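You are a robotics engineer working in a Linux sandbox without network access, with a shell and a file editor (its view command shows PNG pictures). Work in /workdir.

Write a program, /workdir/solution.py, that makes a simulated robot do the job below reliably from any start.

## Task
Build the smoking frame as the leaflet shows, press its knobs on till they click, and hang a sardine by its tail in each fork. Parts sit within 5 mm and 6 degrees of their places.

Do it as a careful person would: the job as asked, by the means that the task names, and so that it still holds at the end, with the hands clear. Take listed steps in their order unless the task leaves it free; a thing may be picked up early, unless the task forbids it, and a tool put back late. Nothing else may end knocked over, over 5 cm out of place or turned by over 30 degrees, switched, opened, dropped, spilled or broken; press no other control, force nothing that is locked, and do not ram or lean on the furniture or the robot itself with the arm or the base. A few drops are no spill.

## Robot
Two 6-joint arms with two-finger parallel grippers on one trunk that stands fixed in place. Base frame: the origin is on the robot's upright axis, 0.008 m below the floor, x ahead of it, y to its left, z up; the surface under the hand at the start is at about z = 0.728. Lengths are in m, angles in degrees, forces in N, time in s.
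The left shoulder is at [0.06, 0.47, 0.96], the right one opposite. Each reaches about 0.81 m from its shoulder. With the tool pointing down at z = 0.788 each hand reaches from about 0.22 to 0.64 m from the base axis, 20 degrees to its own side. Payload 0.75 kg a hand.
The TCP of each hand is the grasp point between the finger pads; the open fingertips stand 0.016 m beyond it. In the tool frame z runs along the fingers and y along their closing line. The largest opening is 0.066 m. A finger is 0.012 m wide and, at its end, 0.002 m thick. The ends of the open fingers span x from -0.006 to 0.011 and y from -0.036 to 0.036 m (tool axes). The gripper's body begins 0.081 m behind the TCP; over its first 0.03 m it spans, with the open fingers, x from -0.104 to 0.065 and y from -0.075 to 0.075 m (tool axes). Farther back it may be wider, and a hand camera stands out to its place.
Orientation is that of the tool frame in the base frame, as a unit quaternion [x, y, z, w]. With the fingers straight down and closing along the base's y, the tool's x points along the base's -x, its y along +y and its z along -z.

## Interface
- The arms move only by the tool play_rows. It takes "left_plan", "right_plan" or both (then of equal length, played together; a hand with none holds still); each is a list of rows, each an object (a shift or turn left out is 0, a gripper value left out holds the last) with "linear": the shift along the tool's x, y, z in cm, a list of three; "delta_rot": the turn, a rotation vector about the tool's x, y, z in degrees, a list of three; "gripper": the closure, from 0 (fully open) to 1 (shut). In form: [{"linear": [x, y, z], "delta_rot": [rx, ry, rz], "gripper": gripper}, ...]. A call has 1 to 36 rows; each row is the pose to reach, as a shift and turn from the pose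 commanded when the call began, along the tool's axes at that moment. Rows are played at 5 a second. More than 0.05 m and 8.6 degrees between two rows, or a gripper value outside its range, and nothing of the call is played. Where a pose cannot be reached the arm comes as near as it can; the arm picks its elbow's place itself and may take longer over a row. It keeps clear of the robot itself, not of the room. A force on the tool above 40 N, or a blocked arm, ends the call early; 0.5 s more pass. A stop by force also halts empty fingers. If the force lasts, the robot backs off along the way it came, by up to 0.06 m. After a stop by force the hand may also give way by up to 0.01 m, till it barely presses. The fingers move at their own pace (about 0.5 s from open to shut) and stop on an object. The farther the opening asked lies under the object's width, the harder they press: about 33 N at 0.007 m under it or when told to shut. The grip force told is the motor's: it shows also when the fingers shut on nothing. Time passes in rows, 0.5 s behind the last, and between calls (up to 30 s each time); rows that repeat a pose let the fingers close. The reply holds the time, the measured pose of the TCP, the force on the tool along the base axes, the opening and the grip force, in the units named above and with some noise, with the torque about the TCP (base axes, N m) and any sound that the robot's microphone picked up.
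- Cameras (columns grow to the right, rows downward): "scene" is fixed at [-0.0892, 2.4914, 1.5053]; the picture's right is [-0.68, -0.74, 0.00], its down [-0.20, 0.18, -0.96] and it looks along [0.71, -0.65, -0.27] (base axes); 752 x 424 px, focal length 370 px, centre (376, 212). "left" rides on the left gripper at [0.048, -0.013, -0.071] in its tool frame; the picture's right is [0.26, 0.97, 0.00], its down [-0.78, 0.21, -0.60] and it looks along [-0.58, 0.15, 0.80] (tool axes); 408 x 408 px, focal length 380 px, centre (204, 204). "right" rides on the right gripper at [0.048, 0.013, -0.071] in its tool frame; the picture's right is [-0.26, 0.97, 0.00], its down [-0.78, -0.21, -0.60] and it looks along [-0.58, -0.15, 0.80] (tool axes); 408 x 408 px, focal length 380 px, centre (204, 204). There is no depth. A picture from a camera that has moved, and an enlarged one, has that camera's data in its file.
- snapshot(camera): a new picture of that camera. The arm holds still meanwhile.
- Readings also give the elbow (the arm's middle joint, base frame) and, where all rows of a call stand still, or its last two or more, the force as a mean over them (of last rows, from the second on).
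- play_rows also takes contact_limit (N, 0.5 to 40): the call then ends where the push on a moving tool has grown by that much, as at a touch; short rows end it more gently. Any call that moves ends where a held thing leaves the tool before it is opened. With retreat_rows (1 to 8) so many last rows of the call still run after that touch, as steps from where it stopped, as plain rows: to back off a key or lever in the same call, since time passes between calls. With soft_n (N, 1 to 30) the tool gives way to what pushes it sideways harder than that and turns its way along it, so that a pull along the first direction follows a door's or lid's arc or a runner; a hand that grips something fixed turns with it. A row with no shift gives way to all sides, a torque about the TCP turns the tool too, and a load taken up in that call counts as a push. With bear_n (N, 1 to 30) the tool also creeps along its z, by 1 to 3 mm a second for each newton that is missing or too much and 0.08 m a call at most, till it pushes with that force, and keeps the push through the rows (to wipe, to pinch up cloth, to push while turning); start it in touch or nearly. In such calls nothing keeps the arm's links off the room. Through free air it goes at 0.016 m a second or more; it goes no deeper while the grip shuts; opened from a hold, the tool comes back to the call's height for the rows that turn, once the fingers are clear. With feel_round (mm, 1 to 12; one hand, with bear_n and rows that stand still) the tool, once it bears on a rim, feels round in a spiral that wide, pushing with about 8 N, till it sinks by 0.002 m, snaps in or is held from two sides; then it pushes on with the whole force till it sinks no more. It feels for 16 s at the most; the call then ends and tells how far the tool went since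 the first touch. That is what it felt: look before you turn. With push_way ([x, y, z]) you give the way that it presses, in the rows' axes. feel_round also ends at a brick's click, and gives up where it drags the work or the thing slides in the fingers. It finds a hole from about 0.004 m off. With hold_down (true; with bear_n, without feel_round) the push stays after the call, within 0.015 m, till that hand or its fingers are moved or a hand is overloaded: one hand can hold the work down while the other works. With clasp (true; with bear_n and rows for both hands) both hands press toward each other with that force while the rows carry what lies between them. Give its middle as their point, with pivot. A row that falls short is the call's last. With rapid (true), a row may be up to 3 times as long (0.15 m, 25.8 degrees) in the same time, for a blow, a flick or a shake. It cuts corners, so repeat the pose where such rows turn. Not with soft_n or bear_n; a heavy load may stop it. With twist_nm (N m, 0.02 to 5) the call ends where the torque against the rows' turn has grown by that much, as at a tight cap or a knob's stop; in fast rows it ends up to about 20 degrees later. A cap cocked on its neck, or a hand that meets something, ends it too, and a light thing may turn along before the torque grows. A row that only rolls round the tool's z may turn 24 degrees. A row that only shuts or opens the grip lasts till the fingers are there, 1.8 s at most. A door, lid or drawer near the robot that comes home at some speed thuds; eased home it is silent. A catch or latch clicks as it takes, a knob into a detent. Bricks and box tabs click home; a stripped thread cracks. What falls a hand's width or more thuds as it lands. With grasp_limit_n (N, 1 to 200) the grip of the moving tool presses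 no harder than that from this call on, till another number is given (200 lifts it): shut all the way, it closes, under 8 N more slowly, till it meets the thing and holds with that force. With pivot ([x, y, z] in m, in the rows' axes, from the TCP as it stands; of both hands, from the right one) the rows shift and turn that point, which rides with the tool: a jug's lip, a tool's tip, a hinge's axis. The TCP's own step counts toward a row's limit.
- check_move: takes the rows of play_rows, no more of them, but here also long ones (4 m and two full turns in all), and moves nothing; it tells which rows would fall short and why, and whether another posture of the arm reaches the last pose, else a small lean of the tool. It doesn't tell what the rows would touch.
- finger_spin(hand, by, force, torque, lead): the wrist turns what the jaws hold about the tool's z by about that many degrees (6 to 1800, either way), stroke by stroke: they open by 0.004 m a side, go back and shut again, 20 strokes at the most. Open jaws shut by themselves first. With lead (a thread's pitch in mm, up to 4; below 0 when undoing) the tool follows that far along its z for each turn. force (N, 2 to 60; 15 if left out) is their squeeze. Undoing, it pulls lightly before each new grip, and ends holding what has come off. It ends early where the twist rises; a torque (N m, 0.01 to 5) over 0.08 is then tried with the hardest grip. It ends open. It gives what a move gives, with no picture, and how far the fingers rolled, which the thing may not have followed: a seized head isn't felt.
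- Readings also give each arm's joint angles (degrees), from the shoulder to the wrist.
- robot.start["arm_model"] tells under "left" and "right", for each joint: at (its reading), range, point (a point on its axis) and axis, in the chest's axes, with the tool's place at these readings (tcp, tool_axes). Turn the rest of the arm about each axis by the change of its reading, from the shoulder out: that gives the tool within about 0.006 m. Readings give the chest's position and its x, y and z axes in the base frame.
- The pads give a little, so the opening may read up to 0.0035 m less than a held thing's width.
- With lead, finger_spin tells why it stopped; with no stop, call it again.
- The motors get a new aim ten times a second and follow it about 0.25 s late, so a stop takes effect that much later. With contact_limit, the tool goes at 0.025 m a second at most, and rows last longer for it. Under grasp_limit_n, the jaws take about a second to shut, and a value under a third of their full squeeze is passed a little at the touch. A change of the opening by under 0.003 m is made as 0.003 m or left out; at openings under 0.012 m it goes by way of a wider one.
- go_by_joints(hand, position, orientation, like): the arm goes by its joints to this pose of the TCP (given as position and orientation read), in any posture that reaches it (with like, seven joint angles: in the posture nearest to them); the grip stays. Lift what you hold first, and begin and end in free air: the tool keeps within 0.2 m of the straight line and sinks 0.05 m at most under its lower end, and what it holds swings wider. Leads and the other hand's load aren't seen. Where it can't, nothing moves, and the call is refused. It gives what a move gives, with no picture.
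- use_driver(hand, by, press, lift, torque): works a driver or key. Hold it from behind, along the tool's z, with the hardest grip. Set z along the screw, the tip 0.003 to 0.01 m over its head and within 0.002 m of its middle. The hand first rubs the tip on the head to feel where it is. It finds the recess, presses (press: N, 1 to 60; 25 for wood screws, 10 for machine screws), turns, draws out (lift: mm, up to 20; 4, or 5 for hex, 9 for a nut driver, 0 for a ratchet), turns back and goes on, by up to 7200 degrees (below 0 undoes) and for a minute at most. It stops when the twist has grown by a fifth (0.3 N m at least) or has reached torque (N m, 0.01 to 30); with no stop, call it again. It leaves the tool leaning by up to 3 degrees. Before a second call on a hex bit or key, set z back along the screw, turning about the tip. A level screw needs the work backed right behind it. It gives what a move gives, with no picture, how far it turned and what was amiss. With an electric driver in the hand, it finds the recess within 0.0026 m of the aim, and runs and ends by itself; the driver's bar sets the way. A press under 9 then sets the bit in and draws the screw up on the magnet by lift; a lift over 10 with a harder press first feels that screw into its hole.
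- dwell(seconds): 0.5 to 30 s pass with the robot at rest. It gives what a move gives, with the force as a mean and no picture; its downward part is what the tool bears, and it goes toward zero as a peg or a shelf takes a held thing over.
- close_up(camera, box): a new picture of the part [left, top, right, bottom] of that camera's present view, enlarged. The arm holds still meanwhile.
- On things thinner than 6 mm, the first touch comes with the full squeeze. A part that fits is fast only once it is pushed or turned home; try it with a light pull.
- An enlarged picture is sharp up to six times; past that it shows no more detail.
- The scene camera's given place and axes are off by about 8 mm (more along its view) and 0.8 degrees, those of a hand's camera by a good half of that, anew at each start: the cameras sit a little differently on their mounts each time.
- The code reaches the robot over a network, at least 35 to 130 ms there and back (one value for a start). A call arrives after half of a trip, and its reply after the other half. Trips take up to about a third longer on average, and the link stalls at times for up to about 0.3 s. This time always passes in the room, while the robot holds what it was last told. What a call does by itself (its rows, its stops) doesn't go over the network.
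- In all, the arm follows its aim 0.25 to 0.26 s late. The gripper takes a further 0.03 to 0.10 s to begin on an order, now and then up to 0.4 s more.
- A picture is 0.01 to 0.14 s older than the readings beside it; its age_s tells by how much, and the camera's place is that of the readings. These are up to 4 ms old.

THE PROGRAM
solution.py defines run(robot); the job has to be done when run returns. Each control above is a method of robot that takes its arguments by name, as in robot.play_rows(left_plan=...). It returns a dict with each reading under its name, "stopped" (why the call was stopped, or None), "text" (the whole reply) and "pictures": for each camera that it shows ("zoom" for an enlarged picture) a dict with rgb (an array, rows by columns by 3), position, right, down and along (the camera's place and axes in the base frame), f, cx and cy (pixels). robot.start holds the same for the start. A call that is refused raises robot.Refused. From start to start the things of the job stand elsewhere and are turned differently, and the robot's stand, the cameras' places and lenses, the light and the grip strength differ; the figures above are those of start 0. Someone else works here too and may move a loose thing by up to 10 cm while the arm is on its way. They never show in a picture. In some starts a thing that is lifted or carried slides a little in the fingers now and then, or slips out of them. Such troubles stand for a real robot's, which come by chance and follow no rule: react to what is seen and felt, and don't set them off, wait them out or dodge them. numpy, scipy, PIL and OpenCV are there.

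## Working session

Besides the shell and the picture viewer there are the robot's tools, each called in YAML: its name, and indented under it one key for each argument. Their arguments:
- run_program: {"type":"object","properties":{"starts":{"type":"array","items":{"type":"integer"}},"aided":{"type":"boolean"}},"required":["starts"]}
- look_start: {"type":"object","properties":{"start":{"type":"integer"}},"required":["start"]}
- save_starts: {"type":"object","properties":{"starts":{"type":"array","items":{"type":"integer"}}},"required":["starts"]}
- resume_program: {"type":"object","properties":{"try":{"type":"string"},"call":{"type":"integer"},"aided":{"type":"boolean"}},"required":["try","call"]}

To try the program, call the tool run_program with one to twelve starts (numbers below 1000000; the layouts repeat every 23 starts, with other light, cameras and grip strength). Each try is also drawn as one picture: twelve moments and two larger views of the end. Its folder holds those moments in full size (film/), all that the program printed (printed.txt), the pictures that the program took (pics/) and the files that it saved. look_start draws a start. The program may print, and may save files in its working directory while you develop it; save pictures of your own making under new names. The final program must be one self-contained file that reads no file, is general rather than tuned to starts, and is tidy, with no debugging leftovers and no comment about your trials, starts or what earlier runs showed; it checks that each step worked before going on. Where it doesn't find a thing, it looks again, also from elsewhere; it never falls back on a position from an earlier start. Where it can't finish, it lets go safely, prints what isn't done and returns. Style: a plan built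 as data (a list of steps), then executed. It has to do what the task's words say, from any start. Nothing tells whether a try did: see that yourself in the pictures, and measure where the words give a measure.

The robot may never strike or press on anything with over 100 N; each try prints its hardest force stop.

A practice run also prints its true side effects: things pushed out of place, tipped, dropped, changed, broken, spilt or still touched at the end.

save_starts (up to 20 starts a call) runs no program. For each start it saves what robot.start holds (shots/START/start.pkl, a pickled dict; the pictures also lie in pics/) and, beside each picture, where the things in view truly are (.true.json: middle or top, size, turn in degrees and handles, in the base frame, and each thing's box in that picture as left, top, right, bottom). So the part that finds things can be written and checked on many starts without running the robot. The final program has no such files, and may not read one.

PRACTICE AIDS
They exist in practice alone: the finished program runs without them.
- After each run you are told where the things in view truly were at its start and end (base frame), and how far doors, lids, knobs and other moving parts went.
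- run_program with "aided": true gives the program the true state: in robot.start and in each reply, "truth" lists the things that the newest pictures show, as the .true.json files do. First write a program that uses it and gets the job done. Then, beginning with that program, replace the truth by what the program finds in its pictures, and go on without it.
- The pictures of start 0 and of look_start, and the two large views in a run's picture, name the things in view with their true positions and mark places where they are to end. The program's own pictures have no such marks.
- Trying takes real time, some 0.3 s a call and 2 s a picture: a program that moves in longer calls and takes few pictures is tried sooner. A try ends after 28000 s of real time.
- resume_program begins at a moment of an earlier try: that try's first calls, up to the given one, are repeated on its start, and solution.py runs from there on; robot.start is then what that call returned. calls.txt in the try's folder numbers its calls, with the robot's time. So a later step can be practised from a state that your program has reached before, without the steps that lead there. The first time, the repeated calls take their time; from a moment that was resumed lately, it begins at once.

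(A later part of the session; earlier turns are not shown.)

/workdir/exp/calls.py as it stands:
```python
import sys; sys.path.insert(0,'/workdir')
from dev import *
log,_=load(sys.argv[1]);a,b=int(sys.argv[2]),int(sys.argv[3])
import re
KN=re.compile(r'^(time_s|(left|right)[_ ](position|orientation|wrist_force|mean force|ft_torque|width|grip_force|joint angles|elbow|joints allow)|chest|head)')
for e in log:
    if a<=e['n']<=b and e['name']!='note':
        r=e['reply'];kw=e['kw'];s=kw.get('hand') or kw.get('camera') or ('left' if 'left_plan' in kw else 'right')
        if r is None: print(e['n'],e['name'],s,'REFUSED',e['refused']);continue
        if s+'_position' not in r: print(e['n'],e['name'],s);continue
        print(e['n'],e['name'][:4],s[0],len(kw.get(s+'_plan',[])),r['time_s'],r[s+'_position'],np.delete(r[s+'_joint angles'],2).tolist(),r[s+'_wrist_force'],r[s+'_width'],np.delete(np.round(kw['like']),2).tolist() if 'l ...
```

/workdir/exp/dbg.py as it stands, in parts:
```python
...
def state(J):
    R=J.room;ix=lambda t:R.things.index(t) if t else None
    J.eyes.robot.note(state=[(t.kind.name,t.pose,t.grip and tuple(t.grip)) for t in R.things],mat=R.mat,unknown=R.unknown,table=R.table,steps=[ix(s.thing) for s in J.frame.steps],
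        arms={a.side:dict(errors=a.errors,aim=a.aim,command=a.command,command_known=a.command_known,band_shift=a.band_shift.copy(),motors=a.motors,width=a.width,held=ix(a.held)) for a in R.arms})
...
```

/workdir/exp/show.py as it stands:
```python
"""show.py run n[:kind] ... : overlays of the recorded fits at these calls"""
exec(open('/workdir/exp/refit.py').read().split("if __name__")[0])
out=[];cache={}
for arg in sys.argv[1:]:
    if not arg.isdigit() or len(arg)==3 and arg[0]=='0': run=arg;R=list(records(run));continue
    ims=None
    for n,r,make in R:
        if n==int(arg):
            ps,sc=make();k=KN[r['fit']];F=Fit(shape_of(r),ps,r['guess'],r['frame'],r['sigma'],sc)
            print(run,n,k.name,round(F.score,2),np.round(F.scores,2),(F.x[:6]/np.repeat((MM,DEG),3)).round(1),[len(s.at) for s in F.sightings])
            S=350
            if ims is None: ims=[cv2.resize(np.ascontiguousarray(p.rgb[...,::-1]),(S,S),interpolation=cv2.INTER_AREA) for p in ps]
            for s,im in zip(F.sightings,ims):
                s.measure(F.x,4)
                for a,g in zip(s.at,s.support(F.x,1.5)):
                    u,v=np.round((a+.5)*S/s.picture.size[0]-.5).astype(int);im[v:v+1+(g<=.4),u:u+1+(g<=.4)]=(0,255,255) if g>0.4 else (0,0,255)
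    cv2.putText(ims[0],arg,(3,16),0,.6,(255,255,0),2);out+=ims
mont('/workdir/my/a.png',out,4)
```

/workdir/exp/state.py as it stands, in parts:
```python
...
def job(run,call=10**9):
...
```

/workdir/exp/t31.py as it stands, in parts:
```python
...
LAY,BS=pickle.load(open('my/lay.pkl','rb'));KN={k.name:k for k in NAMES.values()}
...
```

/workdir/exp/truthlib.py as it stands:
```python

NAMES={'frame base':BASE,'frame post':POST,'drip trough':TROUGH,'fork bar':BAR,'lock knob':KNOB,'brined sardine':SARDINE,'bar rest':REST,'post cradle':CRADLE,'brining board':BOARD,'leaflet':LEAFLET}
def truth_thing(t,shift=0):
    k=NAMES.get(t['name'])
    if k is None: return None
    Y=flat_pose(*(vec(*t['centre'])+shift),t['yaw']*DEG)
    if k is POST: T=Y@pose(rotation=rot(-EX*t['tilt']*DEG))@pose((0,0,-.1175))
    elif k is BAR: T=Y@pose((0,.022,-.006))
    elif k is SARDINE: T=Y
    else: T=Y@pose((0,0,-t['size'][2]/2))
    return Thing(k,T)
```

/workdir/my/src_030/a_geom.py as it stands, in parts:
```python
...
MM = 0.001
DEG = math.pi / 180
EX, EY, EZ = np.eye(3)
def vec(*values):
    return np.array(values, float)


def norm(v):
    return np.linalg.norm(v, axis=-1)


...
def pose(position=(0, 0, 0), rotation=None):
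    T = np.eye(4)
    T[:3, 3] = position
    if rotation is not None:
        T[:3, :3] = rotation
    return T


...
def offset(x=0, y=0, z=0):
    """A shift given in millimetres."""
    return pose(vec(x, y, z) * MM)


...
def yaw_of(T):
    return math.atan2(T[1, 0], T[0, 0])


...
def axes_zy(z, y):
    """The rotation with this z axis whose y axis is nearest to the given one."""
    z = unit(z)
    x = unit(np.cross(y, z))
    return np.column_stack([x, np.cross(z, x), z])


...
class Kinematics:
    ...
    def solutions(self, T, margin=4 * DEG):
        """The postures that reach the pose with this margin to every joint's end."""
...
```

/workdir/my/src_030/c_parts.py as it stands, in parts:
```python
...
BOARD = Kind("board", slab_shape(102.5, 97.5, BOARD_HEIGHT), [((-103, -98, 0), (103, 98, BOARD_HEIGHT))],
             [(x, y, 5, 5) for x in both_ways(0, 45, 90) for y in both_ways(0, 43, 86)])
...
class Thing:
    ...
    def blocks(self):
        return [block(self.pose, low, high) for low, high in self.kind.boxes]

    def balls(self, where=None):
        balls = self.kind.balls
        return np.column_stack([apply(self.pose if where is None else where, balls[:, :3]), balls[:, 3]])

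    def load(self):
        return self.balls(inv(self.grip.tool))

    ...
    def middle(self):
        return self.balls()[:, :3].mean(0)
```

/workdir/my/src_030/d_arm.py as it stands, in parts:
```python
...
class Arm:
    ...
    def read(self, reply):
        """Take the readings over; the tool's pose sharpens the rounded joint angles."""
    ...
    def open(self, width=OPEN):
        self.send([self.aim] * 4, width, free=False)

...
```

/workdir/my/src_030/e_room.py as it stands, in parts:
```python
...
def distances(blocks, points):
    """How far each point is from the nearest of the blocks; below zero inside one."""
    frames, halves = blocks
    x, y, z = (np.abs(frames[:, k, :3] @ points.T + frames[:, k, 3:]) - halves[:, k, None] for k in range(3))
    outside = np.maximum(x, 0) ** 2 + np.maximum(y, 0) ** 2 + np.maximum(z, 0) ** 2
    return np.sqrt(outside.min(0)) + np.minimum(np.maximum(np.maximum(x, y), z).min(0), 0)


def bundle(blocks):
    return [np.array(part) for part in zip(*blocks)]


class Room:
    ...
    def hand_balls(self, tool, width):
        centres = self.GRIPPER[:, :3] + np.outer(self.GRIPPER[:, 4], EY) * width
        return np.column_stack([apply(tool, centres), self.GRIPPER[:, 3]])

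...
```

```bash
cd /workdir && cat > exp/t61.py <<'E'
exec(open('/workdir/exp/t31.py').read().split("def one")[0])
key=lambda s:(s%23,round(BS[s][0,3]/.02),round(BS[s][1,3]/.02))
ok=[s for s in BS if BS[s] is not None]
U=sorted({key(s):s for s in sorted(ok,reverse=True)}.values(),key=lambda s:(s%23,s))
SH=np.array([[.06,.47],[.06,-.47]])
for s in U:
    B=BS[s];th=[Thing(KN[n],B@T) for n,T in LAY[s%23]];o=[]
    bs=[t for t in th if t.kind is BOARD]
    for t in th:
        if not t.kind.grips: continue
        d=norm(SH-t.middle[:2],axis=1);k=d.argmin();r=t.middle[:2]-SH[k]
        if d[k]>.64:
            a=(yaw_of(t.pose)-math.atan2(r[1],r[0]))/DEG
            g=distances(bundle([b for x in bs for b in x.blocks()]),t.balls()[:,:3]*(1,1,0)+EZ*(B[2,3]+.005)).min() if bs else 9
            o.append(f'{t.kind.name} d{d[k]:.3f} a{(a+180)%360-180:.0f} gap{g/MM:.0f} nb{len(bs)} z{(t.pose[2,3]-B[2,3])/MM:.0f}')
    if o: print(s,'L',s%23,'n',sum(key(x)==key(s) for x in ok),'of',sum(x%23==s%23 for x in ok),o)
for L in range(23): print(L,[(s,*(BS[s][:2,3]*100).round().astype(int).tolist()) for s in sorted(ok) if s%23==L])
E
python3 exp/t61.py; grep -n -A12 "slide right sardine 11.2" runs/030_start15/out.txt | cut -c1-150; python3 exp/calls.py 030_start15 746 764 | cut -c1-200
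```

```text
327:  slide right sardine 11.2 [38.  5. 21.] [-28.552   17.6469] [ 18.  62.  49. -14.  36.  53.] call 746
328-    fit 748 sardine [ 0.4 -0.9  0.3 -0.  -0.   0.1] 0.72
329-    settle 4 0.76
330-    settle 1 0.88
331-    shut 0.0
332-  slid [ 0.7452 -0.3165  0.7246] 116.3733040585135
333-the sardine at +29 mm along the frame try 2 call 762
334-  sweep 5 773
335-    sardine 0.69 0.0 [ 0.7526 -0.3186  0.7251]
336-    sardine 0.69 1.0 [ 0.7524 -0.3188  0.7259]
337-    sardine 0.48 0.6 [ 0.7596 -0.3386  0.7232]
338-    sardine 0.47 0.8 [ 0.7588 -0.3401  0.7264]
339-the sardine at +29 mm along the frame: no hand can bring it
746 close_up right
747 play r 30 1734.0 [0.6912, -0.2753, 0.8006] [20.1, 53.7, 61.2, -18.4, 32.3, 57.6] [-7.1, -3.1, 1.7] 0.0657  
748 snapshot right
749 play r 10 1737.0 [0.7155, -0.2761, 0.7681] [19.2, 62.8, 49.2, -16.3, 35.0, 54.7] [-9.5, -2.7, 2.5] 0.0657  
750 play r 3 1738.2 [0.7145, -0.2742, 0.7675] [19.1, 62.8, 49.2, -14.6, 34.9, 53.2] [0.1, -0.1, -0.6] 0.0657  
751 play r 3 1739.5 [0.7145, -0.2742, 0.7675] [19.1, 62.9, 49.2, -14.6, 35.0, 53.2] [4.0, 1.4, -1.2] 0.0657  
752 play r 3 1740.7 [0.7128, -0.2757, 0.7661] [19.1, 62.8, 49.2, -14.8, 35.7, 53.3] [-3.6, -2.0, -0.6] 0.0657  
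753 play r 3 1741.9 [0.7136, -0.2748, 0.7667] [19.1, 62.8, 49.2, -14.8, 35.3, 53.3] [-6.0, -1.4, 0.9] 0.0657  
754 play r 9 1744.4 [0.7257, -0.2766, 0.7506] [18.9, 68.1, 41.8, -15.5, 37.1, 53.5] [-9.9, -3.8, 2.7] 0.0657  
755 play r 3 1745.6 [0.7259, -0.2738, 0.7506] [18.9, 68.2, 41.8, -14.4, 36.8, 52.8] [2.3, 2.0, -0.6] 0.0657  
756 play r 5 1747.8 [0.7241, -0.273, 0.7479] [19.2, 68.2, 42.3, -15.4, 36.6, 53.7] [-2.6, -0.8, 1.7] 0.0505  
757 play r 5 1749.9 [0.7257, -0.2755, 0.7464] [18.9, 68.5, 42.1, -15.7, 36.3, 53.7] [-9.2, -2.7, 3.9] 0.0369  
758 play r 5 1751.5 [0.7246, -0.2723, 0.7454] [19.2, 68.7, 41.6, -15.4, 36.8, 53.5] [-6.0, -1.4, 1.7] 0.0247  
759 play r 5 1753.2 [0.7248, -0.2732, 0.7421] [19.1, 68.9, 42.1, -15.6, 35.8, 53.9] [-7.7, -1.9, 4.1] 0.0247  
760 play r 6 1756.2 [0.7247, -0.2748, 0.7397] [19.0, 69.2, 41.8, -15.9, 36.0, 54.4] [-0.3, -0.2, 1.0] 0.0  
761 play r 4 1758.0 [0.7253, -0.2601, 0.7481] [20.1, 68.8, 41.4, -15.6, 35.3, 54.1] [-1.1, 2.0, 5.2] 0.0635  
762 play r 12 1761.1 [0.691, -0.2787, 0.7876] [19.7, 54.8, 61.4, -18.6, 31.2, 58.0] [8.4, 4.0, -2.3] 0.0646  
763 play r 31 1768.2 [0.6983, -0.3296, 1.0088] [24.9, 45.4, 45.6, -51.5, 64.9, -107.1] [4.1, 1.9, -0.8] 0.0646  
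764 go_b r 0 1769.1 [0.6986, -0.3289, 1.0088] [25.0, 45.4, 45.6, -51.5, 64.9, -107.1] [1.9, 0.1, -1.7] 0.0646 [25.0, 43.0, 45.0, -52.0, 65.0, -107.0] Traceback (most recent call last):
  File "/workdir/exp/t61.py", line 11, in <module>
    d=norm(SH-t.middle[:2],axis=1);k=d.argmin();r=t.middle[:2]-SH[k]
TypeError: norm() got an unexpected keyword argument 'axis'
```

```bash
cd /workdir && sed -i 's/d=norm(SH/d=np.linalg.norm(SH/' exp/t61.py && python3 exp/t61.py; python3 exp/show.py 030_start15 746 748
```

```text
0 L 0 n 1 of 4 ['sardine d0.727 a168 gap-4 nb1 z13']
47 L 1 n 1 of 4 ['sardine d0.678 a119 gap9000 nb0 z18', 'sardine d0.701 a118 gap9000 nb0 z18', 'sardine d0.712 a3 gap9000 nb0 z13', 'knob d0.654 a-102 gap9000 nb0 z0']
48 L 2 n 1 of 4 ['sardine d0.679 a69 gap-5 nb2 z13']
3 L 3 n 1 of 4 ['sardine d0.687 a-82 gap86 nb1 z8']
26 L 3 n 1 of 4 ['sardine d0.642 a58 gap513 nb1 z18', 'sardine d0.713 a66 gap-5 nb1 z18', 'sardine d0.841 a-42 gap86 nb1 z8']
49 L 3 n 2 of 4 ['sardine d0.649 a-87 gap86 nb1 z8']
73 L 4 n 1 of 4 ['sardine d0.659 a-97 gap565 nb1 z19']
51 L 5 n 1 of 4 ['sardine d0.663 a88 gap-4 nb2 z18']
6 L 6 n 3 of 4 ['sardine d0.711 a-21 gap9000 nb0 z13']
75 L 6 n 1 of 4 ['sardine d0.667 a130 gap9000 nb0 z19', 'sardine d0.734 a-1 gap9000 nb0 z13']
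9 L 9 n 4 of 4 ['sardine d0.676 a102 gap9000 nb0 z18', 'sardine d0.657 a-136 gap9000 nb0 z13']
10 L 10 n 1 of 4 ['sardine d0.651 a117 gap9000 nb0 z19', 'sardine d0.710 a118 gap9000 nb0 z19', 'sardine d0.731 a-141 gap9000 nb0 z13']
33 L 10 n 3 of 4 ['sardine d0.687 a-153 gap9000 nb0 z13']
11 L 11 n 1 of 3 ['trough d0.707 a47 gap119 nb2 z-1']
57 L 11 n 1 of 3 ['trough d0.833 a53 gap119 nb2 z-1', 'sardine d0.754 a-146 gap-4 nb2 z12']
80 L 11 n 1 of 3 ['trough d0.677 a98 gap119 nb2 z-1', 'sardine d0.662 a-109 gap-4 nb2 z18', 'sardine d0.724 a-112 gap-4 nb2 z18', 'sardine d0.795 a-102 gap-4 nb2 z12']
35 L 12 n 1 of 3 ['sardine d0.684 a-144 gap41 nb1 z8']
59 L 13 n 1 of 3 ['sardine d0.667 a121 gap507 nb1 z18', 'sardine d0.740 a-70 gap546 nb1 z11', 'sardine d0.676 a-135 gap-4 nb1 z11']
14 L 14 n 1 of 3 ['sardine d0.640 a25 gap-4 nb2 z14']
15 L 15 n 3 of 3 ['sardine d0.706 a103 gap70 nb1 z9']
16 L 16 n 2 of 3 ['sardine d0.716 a73 gap9000 nb0 z16']
39 L 16 n 1 of 3 ['sardine d0.667 a69 gap9000 nb0 z16']
17 L 17 n 1 of 4 ['sardine d0.730 a-55 gap9000 nb0 z13']
40 L 17 n 3 of 4 ['sardine d0.653 a-35 gap9000 nb0 z13']
18 L 18 n 3 of 4 ['sardine d0.718 a91 gap-5 nb2 z12']
65 L 19 n 1 of 3 ['sardine d0.706 a-66 gap14 nb2 z8', 'sardine d0.676 a-118 gap-5 nb2 z18']
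20 L 20 n 2 of 3 ['sardine d0.652 a81 gap659 nb1 z9', 'sardine d0.702 a42 gap114 nb1 z9']
66 L 20 n 1 of 3 ['sardine d0.649 a91 gap659 nb1 z9', 'sardine d0.685 a51 gap114 nb1 z9']
21 L 21 n 2 of 3 ['sardine d0.647 a-24 gap606 nb1 z12']
44 L 21 n 1 of 3 ['sardine d0.721 a-45 gap606 nb1 z12']
0 [(0, 60, 22), (23, 58, -13), (46, 58, -13), (69, 58, -13)]
1 [(1, 54, 6), (24, 54, 6), (47, 62, -24), (70, 54, 6)]
2 [(2, 55, 12), (25, 55, -3), (48, 56, 22), (71, 55, -3)]
3 [(3, 57, -5), (26, 60, 34), (49, 52, 0), (72, 52, 0)]
4 [(4, 54, -7), (27, 54, -7), (50, 54, -7), (73, 58, -8)]
5 [(5, 50, 2), (28, 56, 17), (51, 61, 12), (74, 50, 2)]
6 [(6, 57, 0), (29, 57, 0), (52, 57, 0), (75, 58, -25)]
7 [(7, 48, -9), (30, 48, -9), (53, 48, -9), (76, 48, -9)]
8 [(8, 57, -6), (31, 57, -6), (54, 52, 0), (77, 52, 0)]
9 [(9, 63, -8), (32, 63, -8), (55, 63, -8), (78, 63, -8)]
10 [(10, 61, -21), (33, 56, -6), (56, 56, -6), (79, 56, -6)]
11 [(11, 46, 3), (57, 61, 3), (80, 55, 38)]
12 [(12, 54, -2), (35, 60, 3), (58, 54, -2)]
13 [(13, 51, 0), (36, 51, -1), (59, 58, -31)]
14 [(14, 55, 9), (37, 50, -1), (60, 50, -1)]
15 [(15, 53, -1), (38, 53, -1), (61, 53, -1)]
16 [(16, 55, -1), (39, 49, 3), (62, 55, -1)]
17 [(17, 56, 27), (40, 56, 2), (63, 56, 2), (86, 56, 2)]
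18 [(18, 62, 29), (41, 62, 29), (64, 62, 29), (87, 60, -6)]
19 [(19, 48, 4), (42, 48, 4), (65, 58, -16)]
20 [(20, 59, -2), (43, 59, -2), (66, 58, -12)]
21 [(21, 57, 3), (44, 55, 29), (67, 57, 3)]
22 [(22, 68, -18), (45, 59, -52), (68, 63, -13), (91, 59, -52)]Traceback (most recent call last):
  File "/workdir/exp/show.py", line 17, in <module>
    cv2.putText(ims[0],arg,(3,16),0,.6,(255,255,0),2);out+=ims
                ~~~^^^
TypeError: 'NoneType' object is not subscriptable
```

```bash
cd /workdir && ls shots/26 shots/26/pics; python3 - <<'E'
import json,glob,numpy as np
SH=np.array([[.06,.47],[.06,-.47]])
for s in sorted(int(p.split('/')[1]) for p in glob.glob('shots/*')):
    seen={}
    for f in glob.glob(f'shots/{s}/pics/*.true.json'):
        d=json.load(open(f));d=d if isinstance(d,list) else d.get('things',d)
        for t in d:
            m=t.get('middle') or t.get('top')
            if m and any(k in t['name'] for k in('sardine','trough','knob','post','fork bar')) and 'cradle' not in t['name']:
                seen[tuple(m)]=t['name']
    far=[(n[-7:],m[:2],round(float(np.linalg.norm(SH-m[:2],axis=1).min()),3)) for m,n in seen.items() if np.linalg.norm(SH-m[:2],axis=1).min()>.70]
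    if far or s in(26,57,80,59): print(s,sum('sardine' in n for n in seen.values()),far)
E
```

```text
shots/26:
pics
start.pkl

shots/26/pics:
000_left.json
000_left.png
000_left.true.json
000_right.json
000_right.png
000_right.true.json
000_scene.json
000_scene.png
000_scene.true.json
26 0 []
57 0 []
59 0 []
80 0 []
```

```bash
cd /workdir && python3 exp/show.py 030_start15 748 && python3 exp/pic.py 030_start15 746 748; cat exp/pic.py; cat src/g_eyes.py | sed -n '/^class Finder/,$p'
```

```text
030_start15 748 sardine 0.72 [0.77] [ 0.4 -0.9  0.3 -0.  -0.   0.1] [168]
"""pic.py run n[:cam] ... : raw pictures"""
import sys; sys.path.insert(0,'/workdir')
from dev import *
import glob
out=[]
for a in sys.argv[1:]:
    if 'start' in a: I=pickle.load(open(glob.glob(f'/workdir/runs/{a}/**/imgs.pkl',recursive=True)[0],'rb'));continue
    n,_,c=a.partition(':')
    for (k,cam),b in I.items():
        if k==int(n) and (cam[0]==c or not c and cam!='scene'):
            im=cv2.imdecode(np.frombuffer(b,np.uint8),1)
            if cam=='scene': im=im[120:340,270:490]
            im=cv2.resize(im,(350,350),interpolation=cv2.INTER_AREA);cv2.putText(im,f'{n} {cam}',(3,16),0,.6,(255,255,0),2);out.append(im)
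mont('/workdir/my/a.png',out,4)
class Finder(Eyes):
    """Finds things whose places are not known."""

    # How many there are of each kind, and how high above the table they are kept (mm).
    STOCK = {BOARD: (2, 0), BAR: (1, 14), TROUGH: (2, 0), CRADLE: (2, 0), SARDINE: (6, 5), POST: (2, 10), KNOB: (2, 0)}
    BLACK = CRADLE, KNOB
    MAT = vec(600, 350)   # half its size
    daylight = None       # how bright the mat shows

    def mark_out(self, pictures):
        """Find the mat and the leaflet's stand on it; whatever lies well beyond the mat is kept clear of."""
        room, chart = self.room, Chart((0.15, -1.1), (1.1, 1.1), 0.005)
        plain = chart.plain(pictures, room.table)
        green = ndimage.binary_opening(plain < -0.5, iterations=3)
        (x, y, yaw), = chart.patches(green.astype(np.float32), self.MAT * MM, 1)
        green &= chart.distances(bundle([block(flat_pose(x, y, 0, yaw), (*-self.MAT, -1), (*self.MAT, 1))]), 0) < 0.04
        centre, size, angle = cv2.minAreaRect(chart.xy[green].astype(np.float32))
        mat, half = flat_pose(*centre, room.table, angle * DEG), vec(*size) / 2 / MM
        room.mat = bundle([block(mat, (*-half, -999), (*half, 999))])
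        (_, right), (far, left) = chart.xy[green].min(0) / MM - 100, chart.xy[green].max(0) / MM + 100
        room.unknown = room.unseen(left, 2000) + room.unseen(-2000, right) + room.unseen(right, left, far)
        plain[chart.distances(room.mat, room.table) > 0] = -1
        plain[chart.distances(bundle(room.all(BASE)[0].blocks()), room.table) < 0.01] = -1
        (x, y, yaw), = chart.patches(np.sign(plain - 0.8), vec(0.21, 0.095), 1)
        room.things.append(Thing(LEAFLET, flat_pose(x, y, room.table, yaw)))
        self.daylight = np.median(np.concatenate([p.rgb.max(2)[greenness(p.smooth) > 0.99] for p in pictures]))

    def lightness(self, rgb):
        """0 on black things and 1 on all others."""
        return np.clip((rgb.max(-1) / self.daylight - 0.45) / 0.2, 0, 1)

    def is_black(self, thing, pictures):
        points = thing.balls()[:, :3]
        return sum((0.5 - self.lightness(p.sample(p.project(points)))) @ sharpness(p, p.camera, points) for p in pictures) > 0

    def cradled(self, where):
        """Whether a post in this pose lies along a cradle."""
        return any(all(cradle.covers(apply(where, z * MM * EZ)) for z in (80, 150)) for cradle in self.room.all(CRADLE))

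    def guesses(self, kind, where):
        """Poses near this one in which a thing may lie, each with its sigma and what it lacks in likelihood; the likely ones first."""
        middle, table = Thing(kind, where).middle, self.room.table
        poses = [turned(where, EZ * turn, middle) for turn in ((0, math.pi) if kind in (POST, SARDINE) else (0,))]
        aboard = any(board.covers(middle) for board in self.room.all(BOARD))
        ground = table + BOARD_HEIGHT * MM * aboard
        for T in poses:
            if kind is SARDINE and aboard:
                yield flat_pose(*T[:2, 3], ground + 9 * MM, yaw_of(T)), (4, 4, 0.5, 1, 0.5, 3), 0
            elif kind is POST and self.cradled(T):
                yield shifted(T, (table + 17.5 * MM - middle[2]) * EZ), (0.5, 4, 4, 2, 0.3, 0), -0.15
            else:
                yield T, (4, 4, 4) + kind.sway, 0
        for T in poses if kind is SARDINE else ():
            yield flat_pose(*T[:2, 3], ground + 17.5 * MM, yaw_of(T)) @ spin(EX, 90), (4, 1, 4, 5, 3, 1), 0.1

    def examine(self, kind, where, pictures, without):
        """The score of a thing near this pose in the pictures, and the thing."""
        views = sorted(pictures, key=lambda p: -sharpness(p, p.camera, apply(where, kind.balls[:, :3])).mean())[:5]
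        screens = [(t.kind.shape, t.pose) for t in self.room.things if t.kind.shape.solids and t not in without]
        score, thing = -1, None
        for guess, sigma, handicap in self.guesses(kind, where):
            if handicap > 0 and not 0.25 < score < 0.72:
                break
            fit = Fit(kind.shape, views, guess, pose(Thing(kind, guess).middle, guess[:3, :3]), sigma, screens)
            if fit.score - handicap > score:
                score, thing = fit.score - handicap, Thing(kind, fit.pose)
        return score * (kind is POST or self.is_black(thing, views) == (kind in self.BLACK)), thing

    def inspect(self, thing, without=()):
        """Measure a thing in close pictures; returns its score."""
        arm = min(self.arms, key=lambda arm: norm(arm.kin.shoulder - thing.middle) + bool(arm.held))
        self.park(self.room.other(arm))
        score, seen = self.examine(thing.kind, thing.pose, self.photograph(arm, [thing], [thing.extent()], (45, 90)), [thing, *without])
        print('     inspected', round(score, 2), seen.middle, ((seen.pose - thing.pose)[:3, 3] / MM).round(1), np.arcsin(seen.pose[2, :2]) / DEG)  # DEBUG
        if score > 0.42:
            thing.pose = seen.pose
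        return score

    def search(self, kind, rests, chart, pictures, count, least, without=(), anywhere=False):
        """Up to so many things of a kind, not known yet, that rest so above the table and have the least score."""
        room = self.room
        rivals = [t for t in room.things if t not in without and (t.kind not in (BOARD, REST) or t.kind is kind)]
        allowed = chart.distances(room.mat, room.table) < -0.012
        if not anywhere:
            allowed &= chart.distances(bundle(b for t in rivals for b in t.blocks()), room.table + 0.007) > 0.012
        ground = self.lightness if kind in self.BLACK else greenness
        guesses = [where for rest in rests for where in chart.matches(pictures, ground, kind, shifted(rest, room.table * EZ), allowed, count + 2)]
        if kind is POST:
            guesses += [cradle.pose @ offset(x, 0, 10) @ POST.rests[0] for cradle in room.all(CRADLE) for x in both_ways(12.5)]
        found, spare_looks = [], 2
        for score, thing in sorted((self.examine(kind, where, pictures, without) for where in guesses), key=lambda pair: -pair[0]):
            inside = np.mean(distances(bundle(b for t in rivals + found for b in t.blocks()), thing.balls()[:, :3]) < 0)
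            if score > 0.35: print('   ', kind.name, round(score, 2), round(inside, 2), thing.middle)  # DEBUG
            if score > 0.25 and inside < 0.2 and len(found) < count and spare_looks:
                if score < 0.55:
                    with contextlib.suppress(Trouble):
                        score = self.inspect(thing, without)
                if score > least:
                    found.append(thing)
                else:
                    spare_looks -= 1
        return found

    def take_stock(self, chart, pictures, least):
        """Add the things that the pictures show; True if none is missing."""
        room = self.room
        for kind, (count, height) in self.STOCK.items():
            if len(room.all(kind)) < count:
                room.things += self.search(kind, [offset(z=height) @ kind.rests[0]], chart, pictures, count - len(room.all(kind)), least)
        for bar in room.all(BAR)[len(room.all(REST)):]:
            room.things.append(Thing(REST, flat_pose(*bar.pose[:2, 3], room.table, yaw_of(bar.pose))))
        return all(len(room.all(kind)) == count for kind, (count, _) in self.STOCK.items())

    def complete(self, pictures=()):
        """Find all that is still unknown on the table, with new looks for what is missing."""
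        room, pictures = self.room, list(pictures)
        middle = room.all(BASE)[0].pose[1, 3]
        low, high = (0.16, middle - 0.68), (0.88, middle + 0.68)
        for least in (0.5, 0.46, 0.42):
            pictures += self.sweep(Chart(low, high, 0.03).points(room.table).reshape(-1, 3), 18)
            if room.mat is None:
                self.mark_out(pictures)
            if self.take_stock(Chart(low, high, 0.003), pictures, least):
                break

    def survey(self):
        """Calibrate the arms and find everything; returns the frame's base."""
        base = Thing(BASE, self.calibrate())
        self.room.things.append(base)
        self.complete(self.album[2:])
        self.album.clear()
        return base

    def relocate(self, thing):
        """Look for a thing round where it was last, farther and farther out."""
        room, kind = self.room, thing.kind
        rests = [offset(z=height) @ rest for height in sorted({0, self.STOCK.get(kind, (1, 0))[1]}) for rest in kind.rests]
        reach = np.ptp(thing.extent(0), axis=0).max() / 2
        for radius, views, least in ((0.11, 5, 0.52), (0.25, 9, 0.48), (1.2, 20, 0.44)):
            low = np.maximum(thing.middle[:2] - radius - reach, (0.15, -0.9))
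            high = np.minimum(thing.middle[:2] + radius + reach, (1.0, 1.0))
            points = Chart(low, high, 0.03).points(room.table).reshape(-1, 3)
            pictures = self.sweep(points[(distances(room.mat, points) < 0) & (cdist(points[:, :2], thing.balls()[:, :2]).min(1) < radius)], views)
            found = self.search(kind, rests, Chart(low, high, 0.003), pictures, 1, least, thing.members, anywhere=radius < 1)
            if found:
                thing.pose = found[0].pose
                return
        raise Missing(f"the {kind.name} is nowhere to be seen")
```

```bash
cd /workdir && head -c 600 shots/26/pics/000_scene.true.json; echo; python3 - <<'E'
import json,glob
for s in (26,57,80,59,47):
    for f in sorted(glob.glob(f'shots/{s}/pics/*.true.json')):
        d=json.load(open(f));d=d if isinstance(d,list) else d.get('things',d)
        print(s,f[-15:-10],[(t['name'][-7:],t.get('middle',t.get('top'))[:2]) for t in d])
E
```

```text
{"time_s": 0.0, "things": [{"name": "frame base", "centre": [0.595, 0.345, 0.747], "size": [0.42, 0.11, 0.037], "yaw": -92.0, "tilt": 0, "foot_top_z": [0.728, 0.765], "box": [525, 223, 582, 253]}, {"name": "frame post", "centre": [0.386, 0.708, 0.746], "size": [0.02, 0.02, 0.235], "yaw": -8.0, "tilt": 90, "foot_top_z": [0.734, 0.758], "box": [541, 263, 572, 277]}, {"name": "drip trough", "centre": [0.479, 0.452, 0.74], "size": [0.16, 0.054, 0.024], "yaw": -88.0, "tilt": 0, "foot_top_z": [0.728, 0.752], "box": [553, 242, 576, 257]}, {"name": "frame post", "centre": [0.339, 0.012, 0.746], "size"Traceback (most recent call last):
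  File "<stdin>", line 5, in <module>
TypeError: 'NoneType' object is not subscriptable
```

View /workdir/my/a.png

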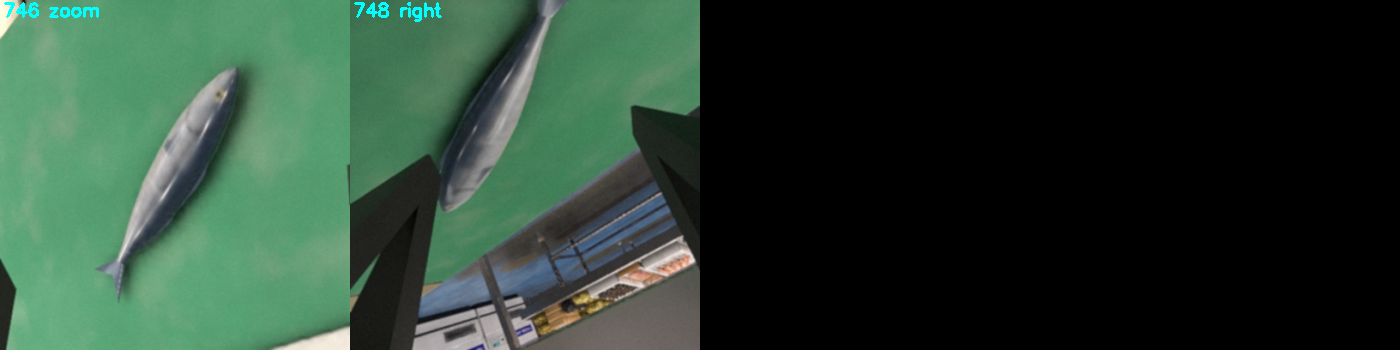

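```bash
cd /workdir && python3 - <<'E'
import json,glob,numpy as np
SH=np.array([[.06,.47],[.06,-.47]])
for s in sorted(int(p.split('/')[1]) for p in glob.glob('shots/*')):
    seen={}
    for f in glob.glob(f'shots/{s}/pics/*.true.json'):
        for t in json.load(open(f))['things']:
            m=t.get('centre')
            if m and any(k in t['name'] for k in('sardine','trough','knob','post','fork bar')) and 'cradle' not in t['name']:
                seen[tuple(m)]=t['name'],t['yaw']
    far=[(n[-7:],m[:2],y,round(float(np.linalg.norm(SH-m[:2],axis=1).min()),3)) for m,(n,y) in seen.items() if np.linalg.norm(SH-m[:2],axis=1).min()>.70]
    if far or s in(26,57,80,59): print(s,sum('sardine' in n for n,y in seen.values()),far)
E
```

```text
0 6 [('sardine', (0.708, -0.14), -165.0, 0.727)]
6 6 [('sardine', (0.766, -0.384), -14.0, 0.711)]
10 6 [('sardine', (0.683, 0.13), 89.0, 0.71), ('sardine', (0.79, -0.508), -144.0, 0.731)]
11 6 [(' trough', (0.624, -0.043), 84.0, 0.707)]
15 6 [('sardine', (0.748, -0.313), 116.0, 0.706)]
16 6 [('sardine', (0.772, -0.397), 79.0, 0.716)]
17 5 [('sardine', (0.704, -0.127), -27.0, 0.73)]
18 6 [('sardine', (0.624, -0.025), 129.0, 0.718)]
20 6 [('sardine', (0.748, -0.329), 54.0, 0.702)]
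26 6 [('sardine', (0.624, -0.034), 104.0, 0.713), ('sardine', (0.766, 0.012), -75.0, 0.842)]
29 6 [('sardine', (0.766, -0.384), -14.0, 0.711)]
38 6 [('sardine', (0.748, -0.313), 116.0, 0.706)]
41 6 [('sardine', (0.624, -0.025), 129.0, 0.718)]
43 6 [('sardine', (0.748, -0.329), 54.0, 0.702)]
44 6 [('sardine', (0.677, -0.099), -14.0, 0.72)]
47 6 [('sardine', (0.711, 0.212), 96.0, 0.7), ('sardine', (0.75, -0.642), -11.0, 0.711)]
52 6 [('sardine', (0.766, -0.384), -14.0, 0.711)]
57 6 [(' trough', (0.774, -0.041), 84.0, 0.833), ('sardine', (0.794, -0.295), -133.0, 0.755)]
59 6 [('sardine', (0.691, 0.083), -102.0, 0.74)]
61 6 [('sardine', (0.748, -0.313), 116.0, 0.706)]
62 6 [('sardine', (0.772, -0.397), 79.0, 0.716)]
64 6 [('sardine', (0.624, -0.025), 129.0, 0.718)]
65 6 [('sardine', (0.68, 0.133), -95.0, 0.706)]
75 6 [('sardine', (0.775, -0.634), -14.0, 0.734)]
80 6 [('sardine', (0.616, -0.007), -72.0, 0.724), ('sardine', (0.738, 0.055), -133.0, 0.795)]
```

```bash
cd /workdir && cat exp/begin.py; cat exp/harness.py; ls exp | tr '\n' ' '; cat exp/dbg.py | head -70; grep -n -A8 "slide right sardine 7.1" runs/030_start16/out.txt | cut -c1-150; python3 exp/calls.py 030_start16 796 806 | cut -c1-200
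```

```text
def known(robot):
    out=[]
    for e in robot.log:
        r=e['reply']
        if r and r.get('truth'):
            t=r['truth']; t=t if isinstance(t,list) else [x for v in t.values() for x in v]
            for x in t: out=[o for o in out if not(o['name']==x['name'] and norm(np.subtract(o['centre'],x['centre']))<0.015)]+[x]
    return out
def latest(robot,near):
    r=next(e['reply'] for e in robot.log[::-1] if e['reply'] and e['reply'].get('truth') and e['reply'].get('pictures'));t=r['truth']; t=t if isinstance(t,list) else [x for v in t.values() for x in v]
    x=min([x for x in t if 'sardine' in x['name']],key=lambda x:norm(x['centre']-near),default=None)
    return x and (x['centre'],x['yaw'],x.get('tilt'))
def begin(robot):
    J=Job(robot);E=J.eyes
    def take_stock(chart,pictures,least):
        T=[t for t in map(truth_thing,known(robot)) if t];B=[t for t in T if t.kind is BASE][0].pose;C=J.room.all(BASE)[0].pose@inv(B)
        for t in sorted(T,key=lambda t:t.kind is SARDINE):
            if t.kind in(BASE,LEAFLET): continue
            t.pose=C@t.pose
            if t.kind in(SARDINE,BOARD):
                s,u=E.examine(t.kind,t.pose,pictures,())
                if s>.45: t=u
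            J.room.things.append(t)
        return True
    E.take_stock=take_stock;J.frame.base=E.survey();del E.take_stock
    return J

import pickle, time, traceback
class Logger:
    def __init__(self, robot):
        self._r=robot; self.start=robot.start; self.Refused=robot.Refused; self.n=0; self.tag=None; self.imgs={}
        self.log=[dict(n=0,name='start',kw={},reply=self._strip(robot.start),tag=None)]
    def _strip(self,r):
        for c,p in r.get('pictures',{}).items(): self.imgs[(self.n,c)]=cv2.imencode('.jpg',np.ascontiguousarray(p['rgb'][...,::-1]),[cv2.IMWRITE_JPEG_QUALITY,96,cv2.IMWRITE_JPEG_SAMPLING_FACTOR,cv2.IMWRITE_JPEG_SAMPLING_FACTOR_444])[1].tobytes()
        d=dict(r); d['pictures']={c:{k:v for k,v in p.items() if k!='rgb'} for c,p in r.get('pictures',{}).items()}
        return d
    def note(self,**kw): self.log.append(dict(n=self.n,name='note',kw=kw,reply=None,tag=None))
    def __getattr__(self,name):
        f=getattr(self._r,name)
        def g(**kw):
            self.n+=1
            if self.n>globals().get('MAXN',1900) or time.process_time()>globals().get('MAXT',750): raise RuntimeError('watchdog')
            try: r=f(**kw)
            except self.Refused as e:
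                self.log.append(dict(n=self.n,name=name,kw=kw,reply=None,refused=str(e),tag=self.tag)); raise
            self.log.append(dict(n=self.n,name=name,kw=kw,reply=self._strip(r),tag=self.tag)); return r
        return g
    def save(self): pickle.dump(self.log,open('log.pkl','wb')); pickle.dump(self.imgs,open('imgs.pkl','wb'))
_run=run
def run(robot):
    import sys
    L=Logger(robot);out=sys.stdout;sys.stdout=open('out.txt','w',buffering=1);err=None
    np.set_printoptions(precision=4,suppress=True,linewidth=200)
    try: _run(L)
    except Exception: err=traceback.format_exc();print(err)
    finally: sys.stdout.close();sys.stdout=out;L.save()
    if err: print(err[-600:])
begin.py calls.py dbg.py e1.py e10.py e2.py e3.py e4.py e5.py e6.py e7.py e8.py e9.py grip.py harness.py hung.py mini.py none.py o.sh pic.py plan.py refit.py s.sh show.py state.py stock.py surv.py t20.py t21.py t22.py t23.py t24.py t25.py t26.py t27.py t28.py t29.py t30.py t31.py t32.py t33.py t34.py t35.py t36.py t37.py t38.py t39.py t40.py t41.py t42.py t43.py t44.py t45.py t46.py t47.py t48.py t50.py t51.py t52.py t53.py t54.py t55.py t56.py t57.py t58.py t59.py t60.py t61.py top.py tr.py truthlib.py v13.py 
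_measure=Eyes.measure
def measure(self,pictures,thing,frame,sigma,*a,**k):
    before=thing.pose;n=self.robot.n
    rec=dict(fit=thing.kind.name,guess=before,frame=frame,sigma=sigma,pics=[p.n for p in pictures],wobble=pictures[0].wobble,cams=[p.camera for p in pictures],tools={a.side:(a.tool,a.width) for a in self.arms},things=[(t.kind.name,t.pose) for t in self.room.things if t not in thing.members],members=[(t.kind.name,t.pose) for t in thing.members])
    try: f=_measure(self,pictures,thing,frame,sigma,*a,**k)
    except Lost: self.robot.note(pose=None,**rec);print('    LOST',thing.kind.name,n);raise
    self.robot.note(pose=f.pose,score=f.score,places=[s.place(f.x) for s in f.sightings],**rec)
    print('    fit',n,thing.kind.name if thing.members[0] is thing else 'anchor',(f.x[:6]/np.repeat((MM,DEG),3)).round(1),round(f.score,2));return f
Eyes.measure=measure
_develop=Arm.develop
def develop(self,data):
    p=_develop(self,data);p.n=getattr(self.robot,'n',0);return p
Arm.develop=develop
_settle=Arm.settle
def settle(self,*a,**k):
    n=self.robot.n;r=_settle(self,*a,**k);print('    settle',self.robot.n-n,round(r,2));return r
Arm.settle=settle
_shut=Arm.shut
def shut(self,*a,**k):
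    _shut(self,*a,**k);print('    shut',round(self.width/MM,1))
Arm.shut=shut
_calibrate=Lookout.calibrate
def calibrate(self):
    base=_calibrate(self);self.robot.note(errors={a.side:a.errors for a in self.arms},base=base);return base
Lookout.calibrate=calibrate
_sweep=Lookout.sweep
def sweep(self,*a):
    ps=_sweep(self,*a);self.robot.note(sweep=[p.n for p in ps]);print('  sweep',len(ps),self.robot.n);return ps
Lookout.sweep=sweep
_attempt=Job.attempt
def state(J):
    R=J.room;ix=lambda t:R.things.index(t) if t else None
    J.eyes.robot.note(state=[(t.kind.name,t.pose,t.grip and tuple(t.grip)) for t in R.things],mat=R.mat,unknown=R.unknown,table=R.table,steps=[ix(s.thing) for s in J.frame.steps],
        arms={a.side:dict(errors=a.errors,aim=a.aim,command=a.command,command_known=a.command_known,band_shift=a.band_shift.copy(),motors=a.motors,width=a.width,held=ix(a.held)) for a in R.arms})
def attempt(self,step):
    state(self);_attempt(self,step)
Job.attempt=attempt
_clr=Job.clear
def clear(self,step):
    state(self);_clr(self,step)
Job.clear=clear
_clear=Job.clear_hands
def clear_hands(self):
    _clear(self);state(self);print('END',self.eyes.robot.n,'cpu',round(time.process_time()))
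Job.clear_hands=clear_hands
340:  slide right sardine 7.1 [-62.   8.   9.] [-54.3161 -17.0607] [  -5.   63.   56. -136.  -31.  103.] call 796
341-    fit 802 sardine [-4.2 -2.6 -1.   0.   0.  -2.5] 0.73
342-    settle 7 1.27
343-the sardine at +29 mm along the frame: a straight move is out of reach
344-the sardine at +29 mm along the frame try 2 call 810
345-the sardine at +29 mm along the frame: no hand can bring it
346-the sardine at +29 mm along the frame try 3 call 811
347-the sardine at +29 mm along the frame: no hand can bring it
348-the sardine at +29 mm along the frame try 4 call 811
796 close_up right
797 play r 25 1853.9 [0.6482, -0.6313, 0.8833] [-13.4, 32.4, 91.5, -38.7, 9.4, 65.9] [-4.8, -0.9, 1.4] 0.0659  
798 go_b r 0 1855.1 [0.6751, -0.6081, 0.9037] [-12.2, 33.0, 90.0, -47.5, 1.8, 61.6] [-0.6, -0.3, 0.6] 0.0659 [-12.0, 32.0, 90.0, -57.0, 1.0, 71.0] 
799 go_b r 0 1856.4 [0.6874, -0.5716, 0.9023] [-11.1, 34.2, 89.6, -75.1, -6.3, 76.7] [-4.7, 0.3, 1.3] 0.0659 [-11.0, 34.0, 89.0, -74.0, -7.0, 75.0] 
800 go_b r 0 1857.5 [0.6911, -0.5303, 0.8943] [-9.8, 35.4, 88.6, -89.1, -14.1, 77.7] [-4.1, 0.2, 2.9] 0.0659 [-10.0, 35.0, 87.0, -91.0, -14.0, 79.0] 
801 play r 12 1860.5 [0.7012, -0.4604, 0.7825] [-6.3, 53.7, 67.3, -134.2, -33.9, 94.9] [-6.9, 1.6, 2.0] 0.0659  
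802 snapshot right
803 play r 12 1863.8 [0.7448, -0.4496, 0.7507] [-8.6, 69.2, 50.3, -109.2, -40.4, 57.5] [-11.3, 2.7, 6.0] 0.0659  
804 play r 3 1865.1 [0.7448, -0.4497, 0.7504] [-8.6, 69.3, 50.3, -109.3, -40.3, 58.2] [-12.5, 1.6, 6.3] 0.0659  
805 play r 3 1866.2 [0.7455, -0.45, 0.7507] [-8.6, 69.3, 50.2, -109.1, -40.2, 57.6] [-3.6, 1.1, 4.3] 0.0659  
806 play r 3 1867.5 [0.7433, -0.4496, 0.7481] [-8.6, 69.3, 50.4, -109.9, -40.4, 58.3] [-6.3, 1.6, 5.4] 0.0659  
```

```bash
cd /workdir && cat > exp/t62.py <<'E'
exec(open('/workdir/exp/state.py').read())
for run in ('030_start15','030_start16'):
  J=job(run);P=J.planner;R=J.room
  for arm in R.arms:
    out=[]
    for flip in (1,-1):
      for lean in (30,40,45,48,50,52):
        best=None
        for d in np.arange(.6,.8,.002):
            p=arm.kin.shoulder*(1,1,0)+vec(d,0,R.table+.009)
            T=pose(p,axes_zy(vec(math.sin(lean*DEG),0,-math.cos(lean*DEG)),EY*flip))@offset(-3,0,-16)
            s=arm.kin.solutions(T,1*DEG)
            if s: best=d,s[0],T
        b=R.hand_balls(best[2],0)
        out.append(f'{"camup" if best[2][2,0]>0 else "camdn"} {lean}: {best[0]:.3f} clr {((b[:,2]-b[:,3])[b[:,3]>.01].min()-R.table)/MM:.0f} q5 {best[1][4]/DEG:.0f}')
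    print(run,arm.side,round(R.table,3),out)
print(arm.kin.__dict__)
E
python3 exp/t62.py
```

```text
Traceback (most recent call last):
  File "/workdir/exp/t62.py", line 14, in <module>
    b=R.hand_balls(best[2],0)
                   ~~~~^^^
TypeError: 'NoneType' object is not subscriptable
```

```bash
cd /workdir && sed -i 's/^        b=R.hand_balls/        if not best: continue\n        b=R.hand_balls/; s/np.arange(.6,/np.arange(.5,/; /__dict__/d' exp/t62.py && python3 exp/t62.py; sed -n '/^class Kinematics/,/def forward/p' src/a_geom.py; python3 - <<'E'
import pickle
s=pickle.load(open('/workdir/shots/0/start.pkl','rb'));print(s['arm_model']['right']['range'])
E
```

```text
030_start15 left 0.717 ['camdn 30: 0.690 clr 44 q5 41', 'camdn 40: 0.714 clr 35 q5 27', 'camdn 45: 0.722 clr 26 q5 19', 'camdn 48: 0.726 clr 20 q5 15', 'camdn 50: 0.728 clr 17 q5 11', 'camdn 52: 0.728 clr 13 q5 8', 'camup 40: 0.600 clr 24 q5 1', 'camup 45: 0.648 clr 11 q5 1', 'camup 48: 0.674 clr 3 q5 1', 'camup 50: 0.690 clr -2 q5 1', 'camup 52: 0.706 clr -7 q5 1']
030_start15 right 0.717 ['camdn 30: 0.690 clr 44 q5 41', 'camdn 40: 0.712 clr 35 q5 26', 'camdn 45: 0.722 clr 26 q5 19', 'camdn 48: 0.726 clr 20 q5 14', 'camdn 50: 0.728 clr 17 q5 11', 'camdn 52: 0.728 clr 13 q5 7', 'camup 40: 0.598 clr 24 q5 0', 'camup 45: 0.648 clr 11 q5 1', 'camup 48: 0.674 clr 3 q5 0', 'camup 50: 0.690 clr -2 q5 0', 'camup 52: 0.706 clr -7 q5 1']
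030_start16 left 0.709 ['camdn 30: 0.688 clr 44 q5 40', 'camdn 40: 0.710 clr 35 q5 25', 'camdn 45: 0.718 clr 26 q5 17', 'camdn 48: 0.720 clr 20 q5 12', 'camdn 50: 0.722 clr 17 q5 9', 'camdn 52: 0.724 clr 13 q5 6', 'camup 40: 0.602 clr 24 q5 0', 'camup 45: 0.650 clr 11 q5 -0', 'camup 48: 0.674 clr 3 q5 0', 'camup 50: 0.690 clr -2 q5 0', 'camup 52: 0.706 clr -7 q5 0']
030_start16 right 0.709 ['camdn 30: 0.686 clr 44 q5 39', 'camdn 40: 0.708 clr 35 q5 25', 'camdn 45: 0.716 clr 26 q5 17', 'camdn 48: 0.718 clr 20 q5 12', 'camdn 50: 0.720 clr 17 q5 9', 'camdn 52: 0.722 clr 13 q5 6', 'camup 40: 0.602 clr 24 q5 0', 'camup 45: 0.650 clr 11 q5 0', 'camup 48: 0.676 clr 3 q5 0', 'camup 50: 0.692 clr -2 q5 0', 'camup 52: 0.706 clr -7 q5 0']
class Kinematics:
    """A six-joint arm with a spherical wrist, measured from the robot's arm model."""

    JOINTS = [0, 1, 3, 4, 5, 6]

    def __init__(self, model, chest):
        points = np.array(model["point"]) + chest
        self.shoulder, self.stand = points[1], np.eye(3)
        self.sign = math.copysign(1, model["axis"][0][2])
        self.limits = np.array(model["range"])[self.JOINTS] * DEG
        at = np.array(model["at"])[self.JOINTS] * DEG
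        upper = rot(-EZ * self.sign * at[0]) @ (points[3] - points[1])
        self.crank = math.atan2(upper[0], upper[2]) - at[1]
        self.upper, self.fore, self.aside = norm(upper), norm(points[5] - points[3]), 0.0
        self.hand = norm(np.array(model["tcp"]) + chest - points[5])

    def altered(self, shift, lean, links):
        """This arm with its shoulder shifted and leant, and its links changed."""
        arm = copy.copy(self)
        arm.shoulder, arm.stand = self.shoulder + shift, rot((*lean, 0))
        arm.upper, arm.fore, arm.aside = links + (self.upper, self.fore, self.aside)
        return arm

    def chain(self, q):
        """The tool's pose, and a point on and the direction of each joint's axis."""
        s = self.sign
        waist = self.stand @ rot(EZ * s * q[0])
        lean = q[1] + self.crank
        elbow = self.shoulder + waist @ (math.sin(lean) * self.upper, self.aside, math.cos(lean) * self.upper)
        fore = waist @ rot(EY * (q[1] + q[2])) @ rot(EZ * s * q[3])
        wrist = elbow + fore[:, 2] * self.fore
        tool = fore @ rot(EY * q[4]) @ rot(EZ * s * q[5])
        points = np.array([self.shoulder, self.shoulder, elbow, wrist, wrist, wrist])
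        axes = np.array([s * waist[:, 2], waist[:, 1], waist[:, 1], s * fore[:, 2], fore[:, 1], s * tool[:, 2]])
        return pose(wrist + tool[:, 2] * self.hand, tool), points, axes

    def forward(self, q):
[[-175.0, 175.0], [-104.0, 70.0], [0.0, 0.0], [2.0, 178.0], [-175.0, 175.0], [-105.0, 126.0], [-175.0, 175.0]]
```

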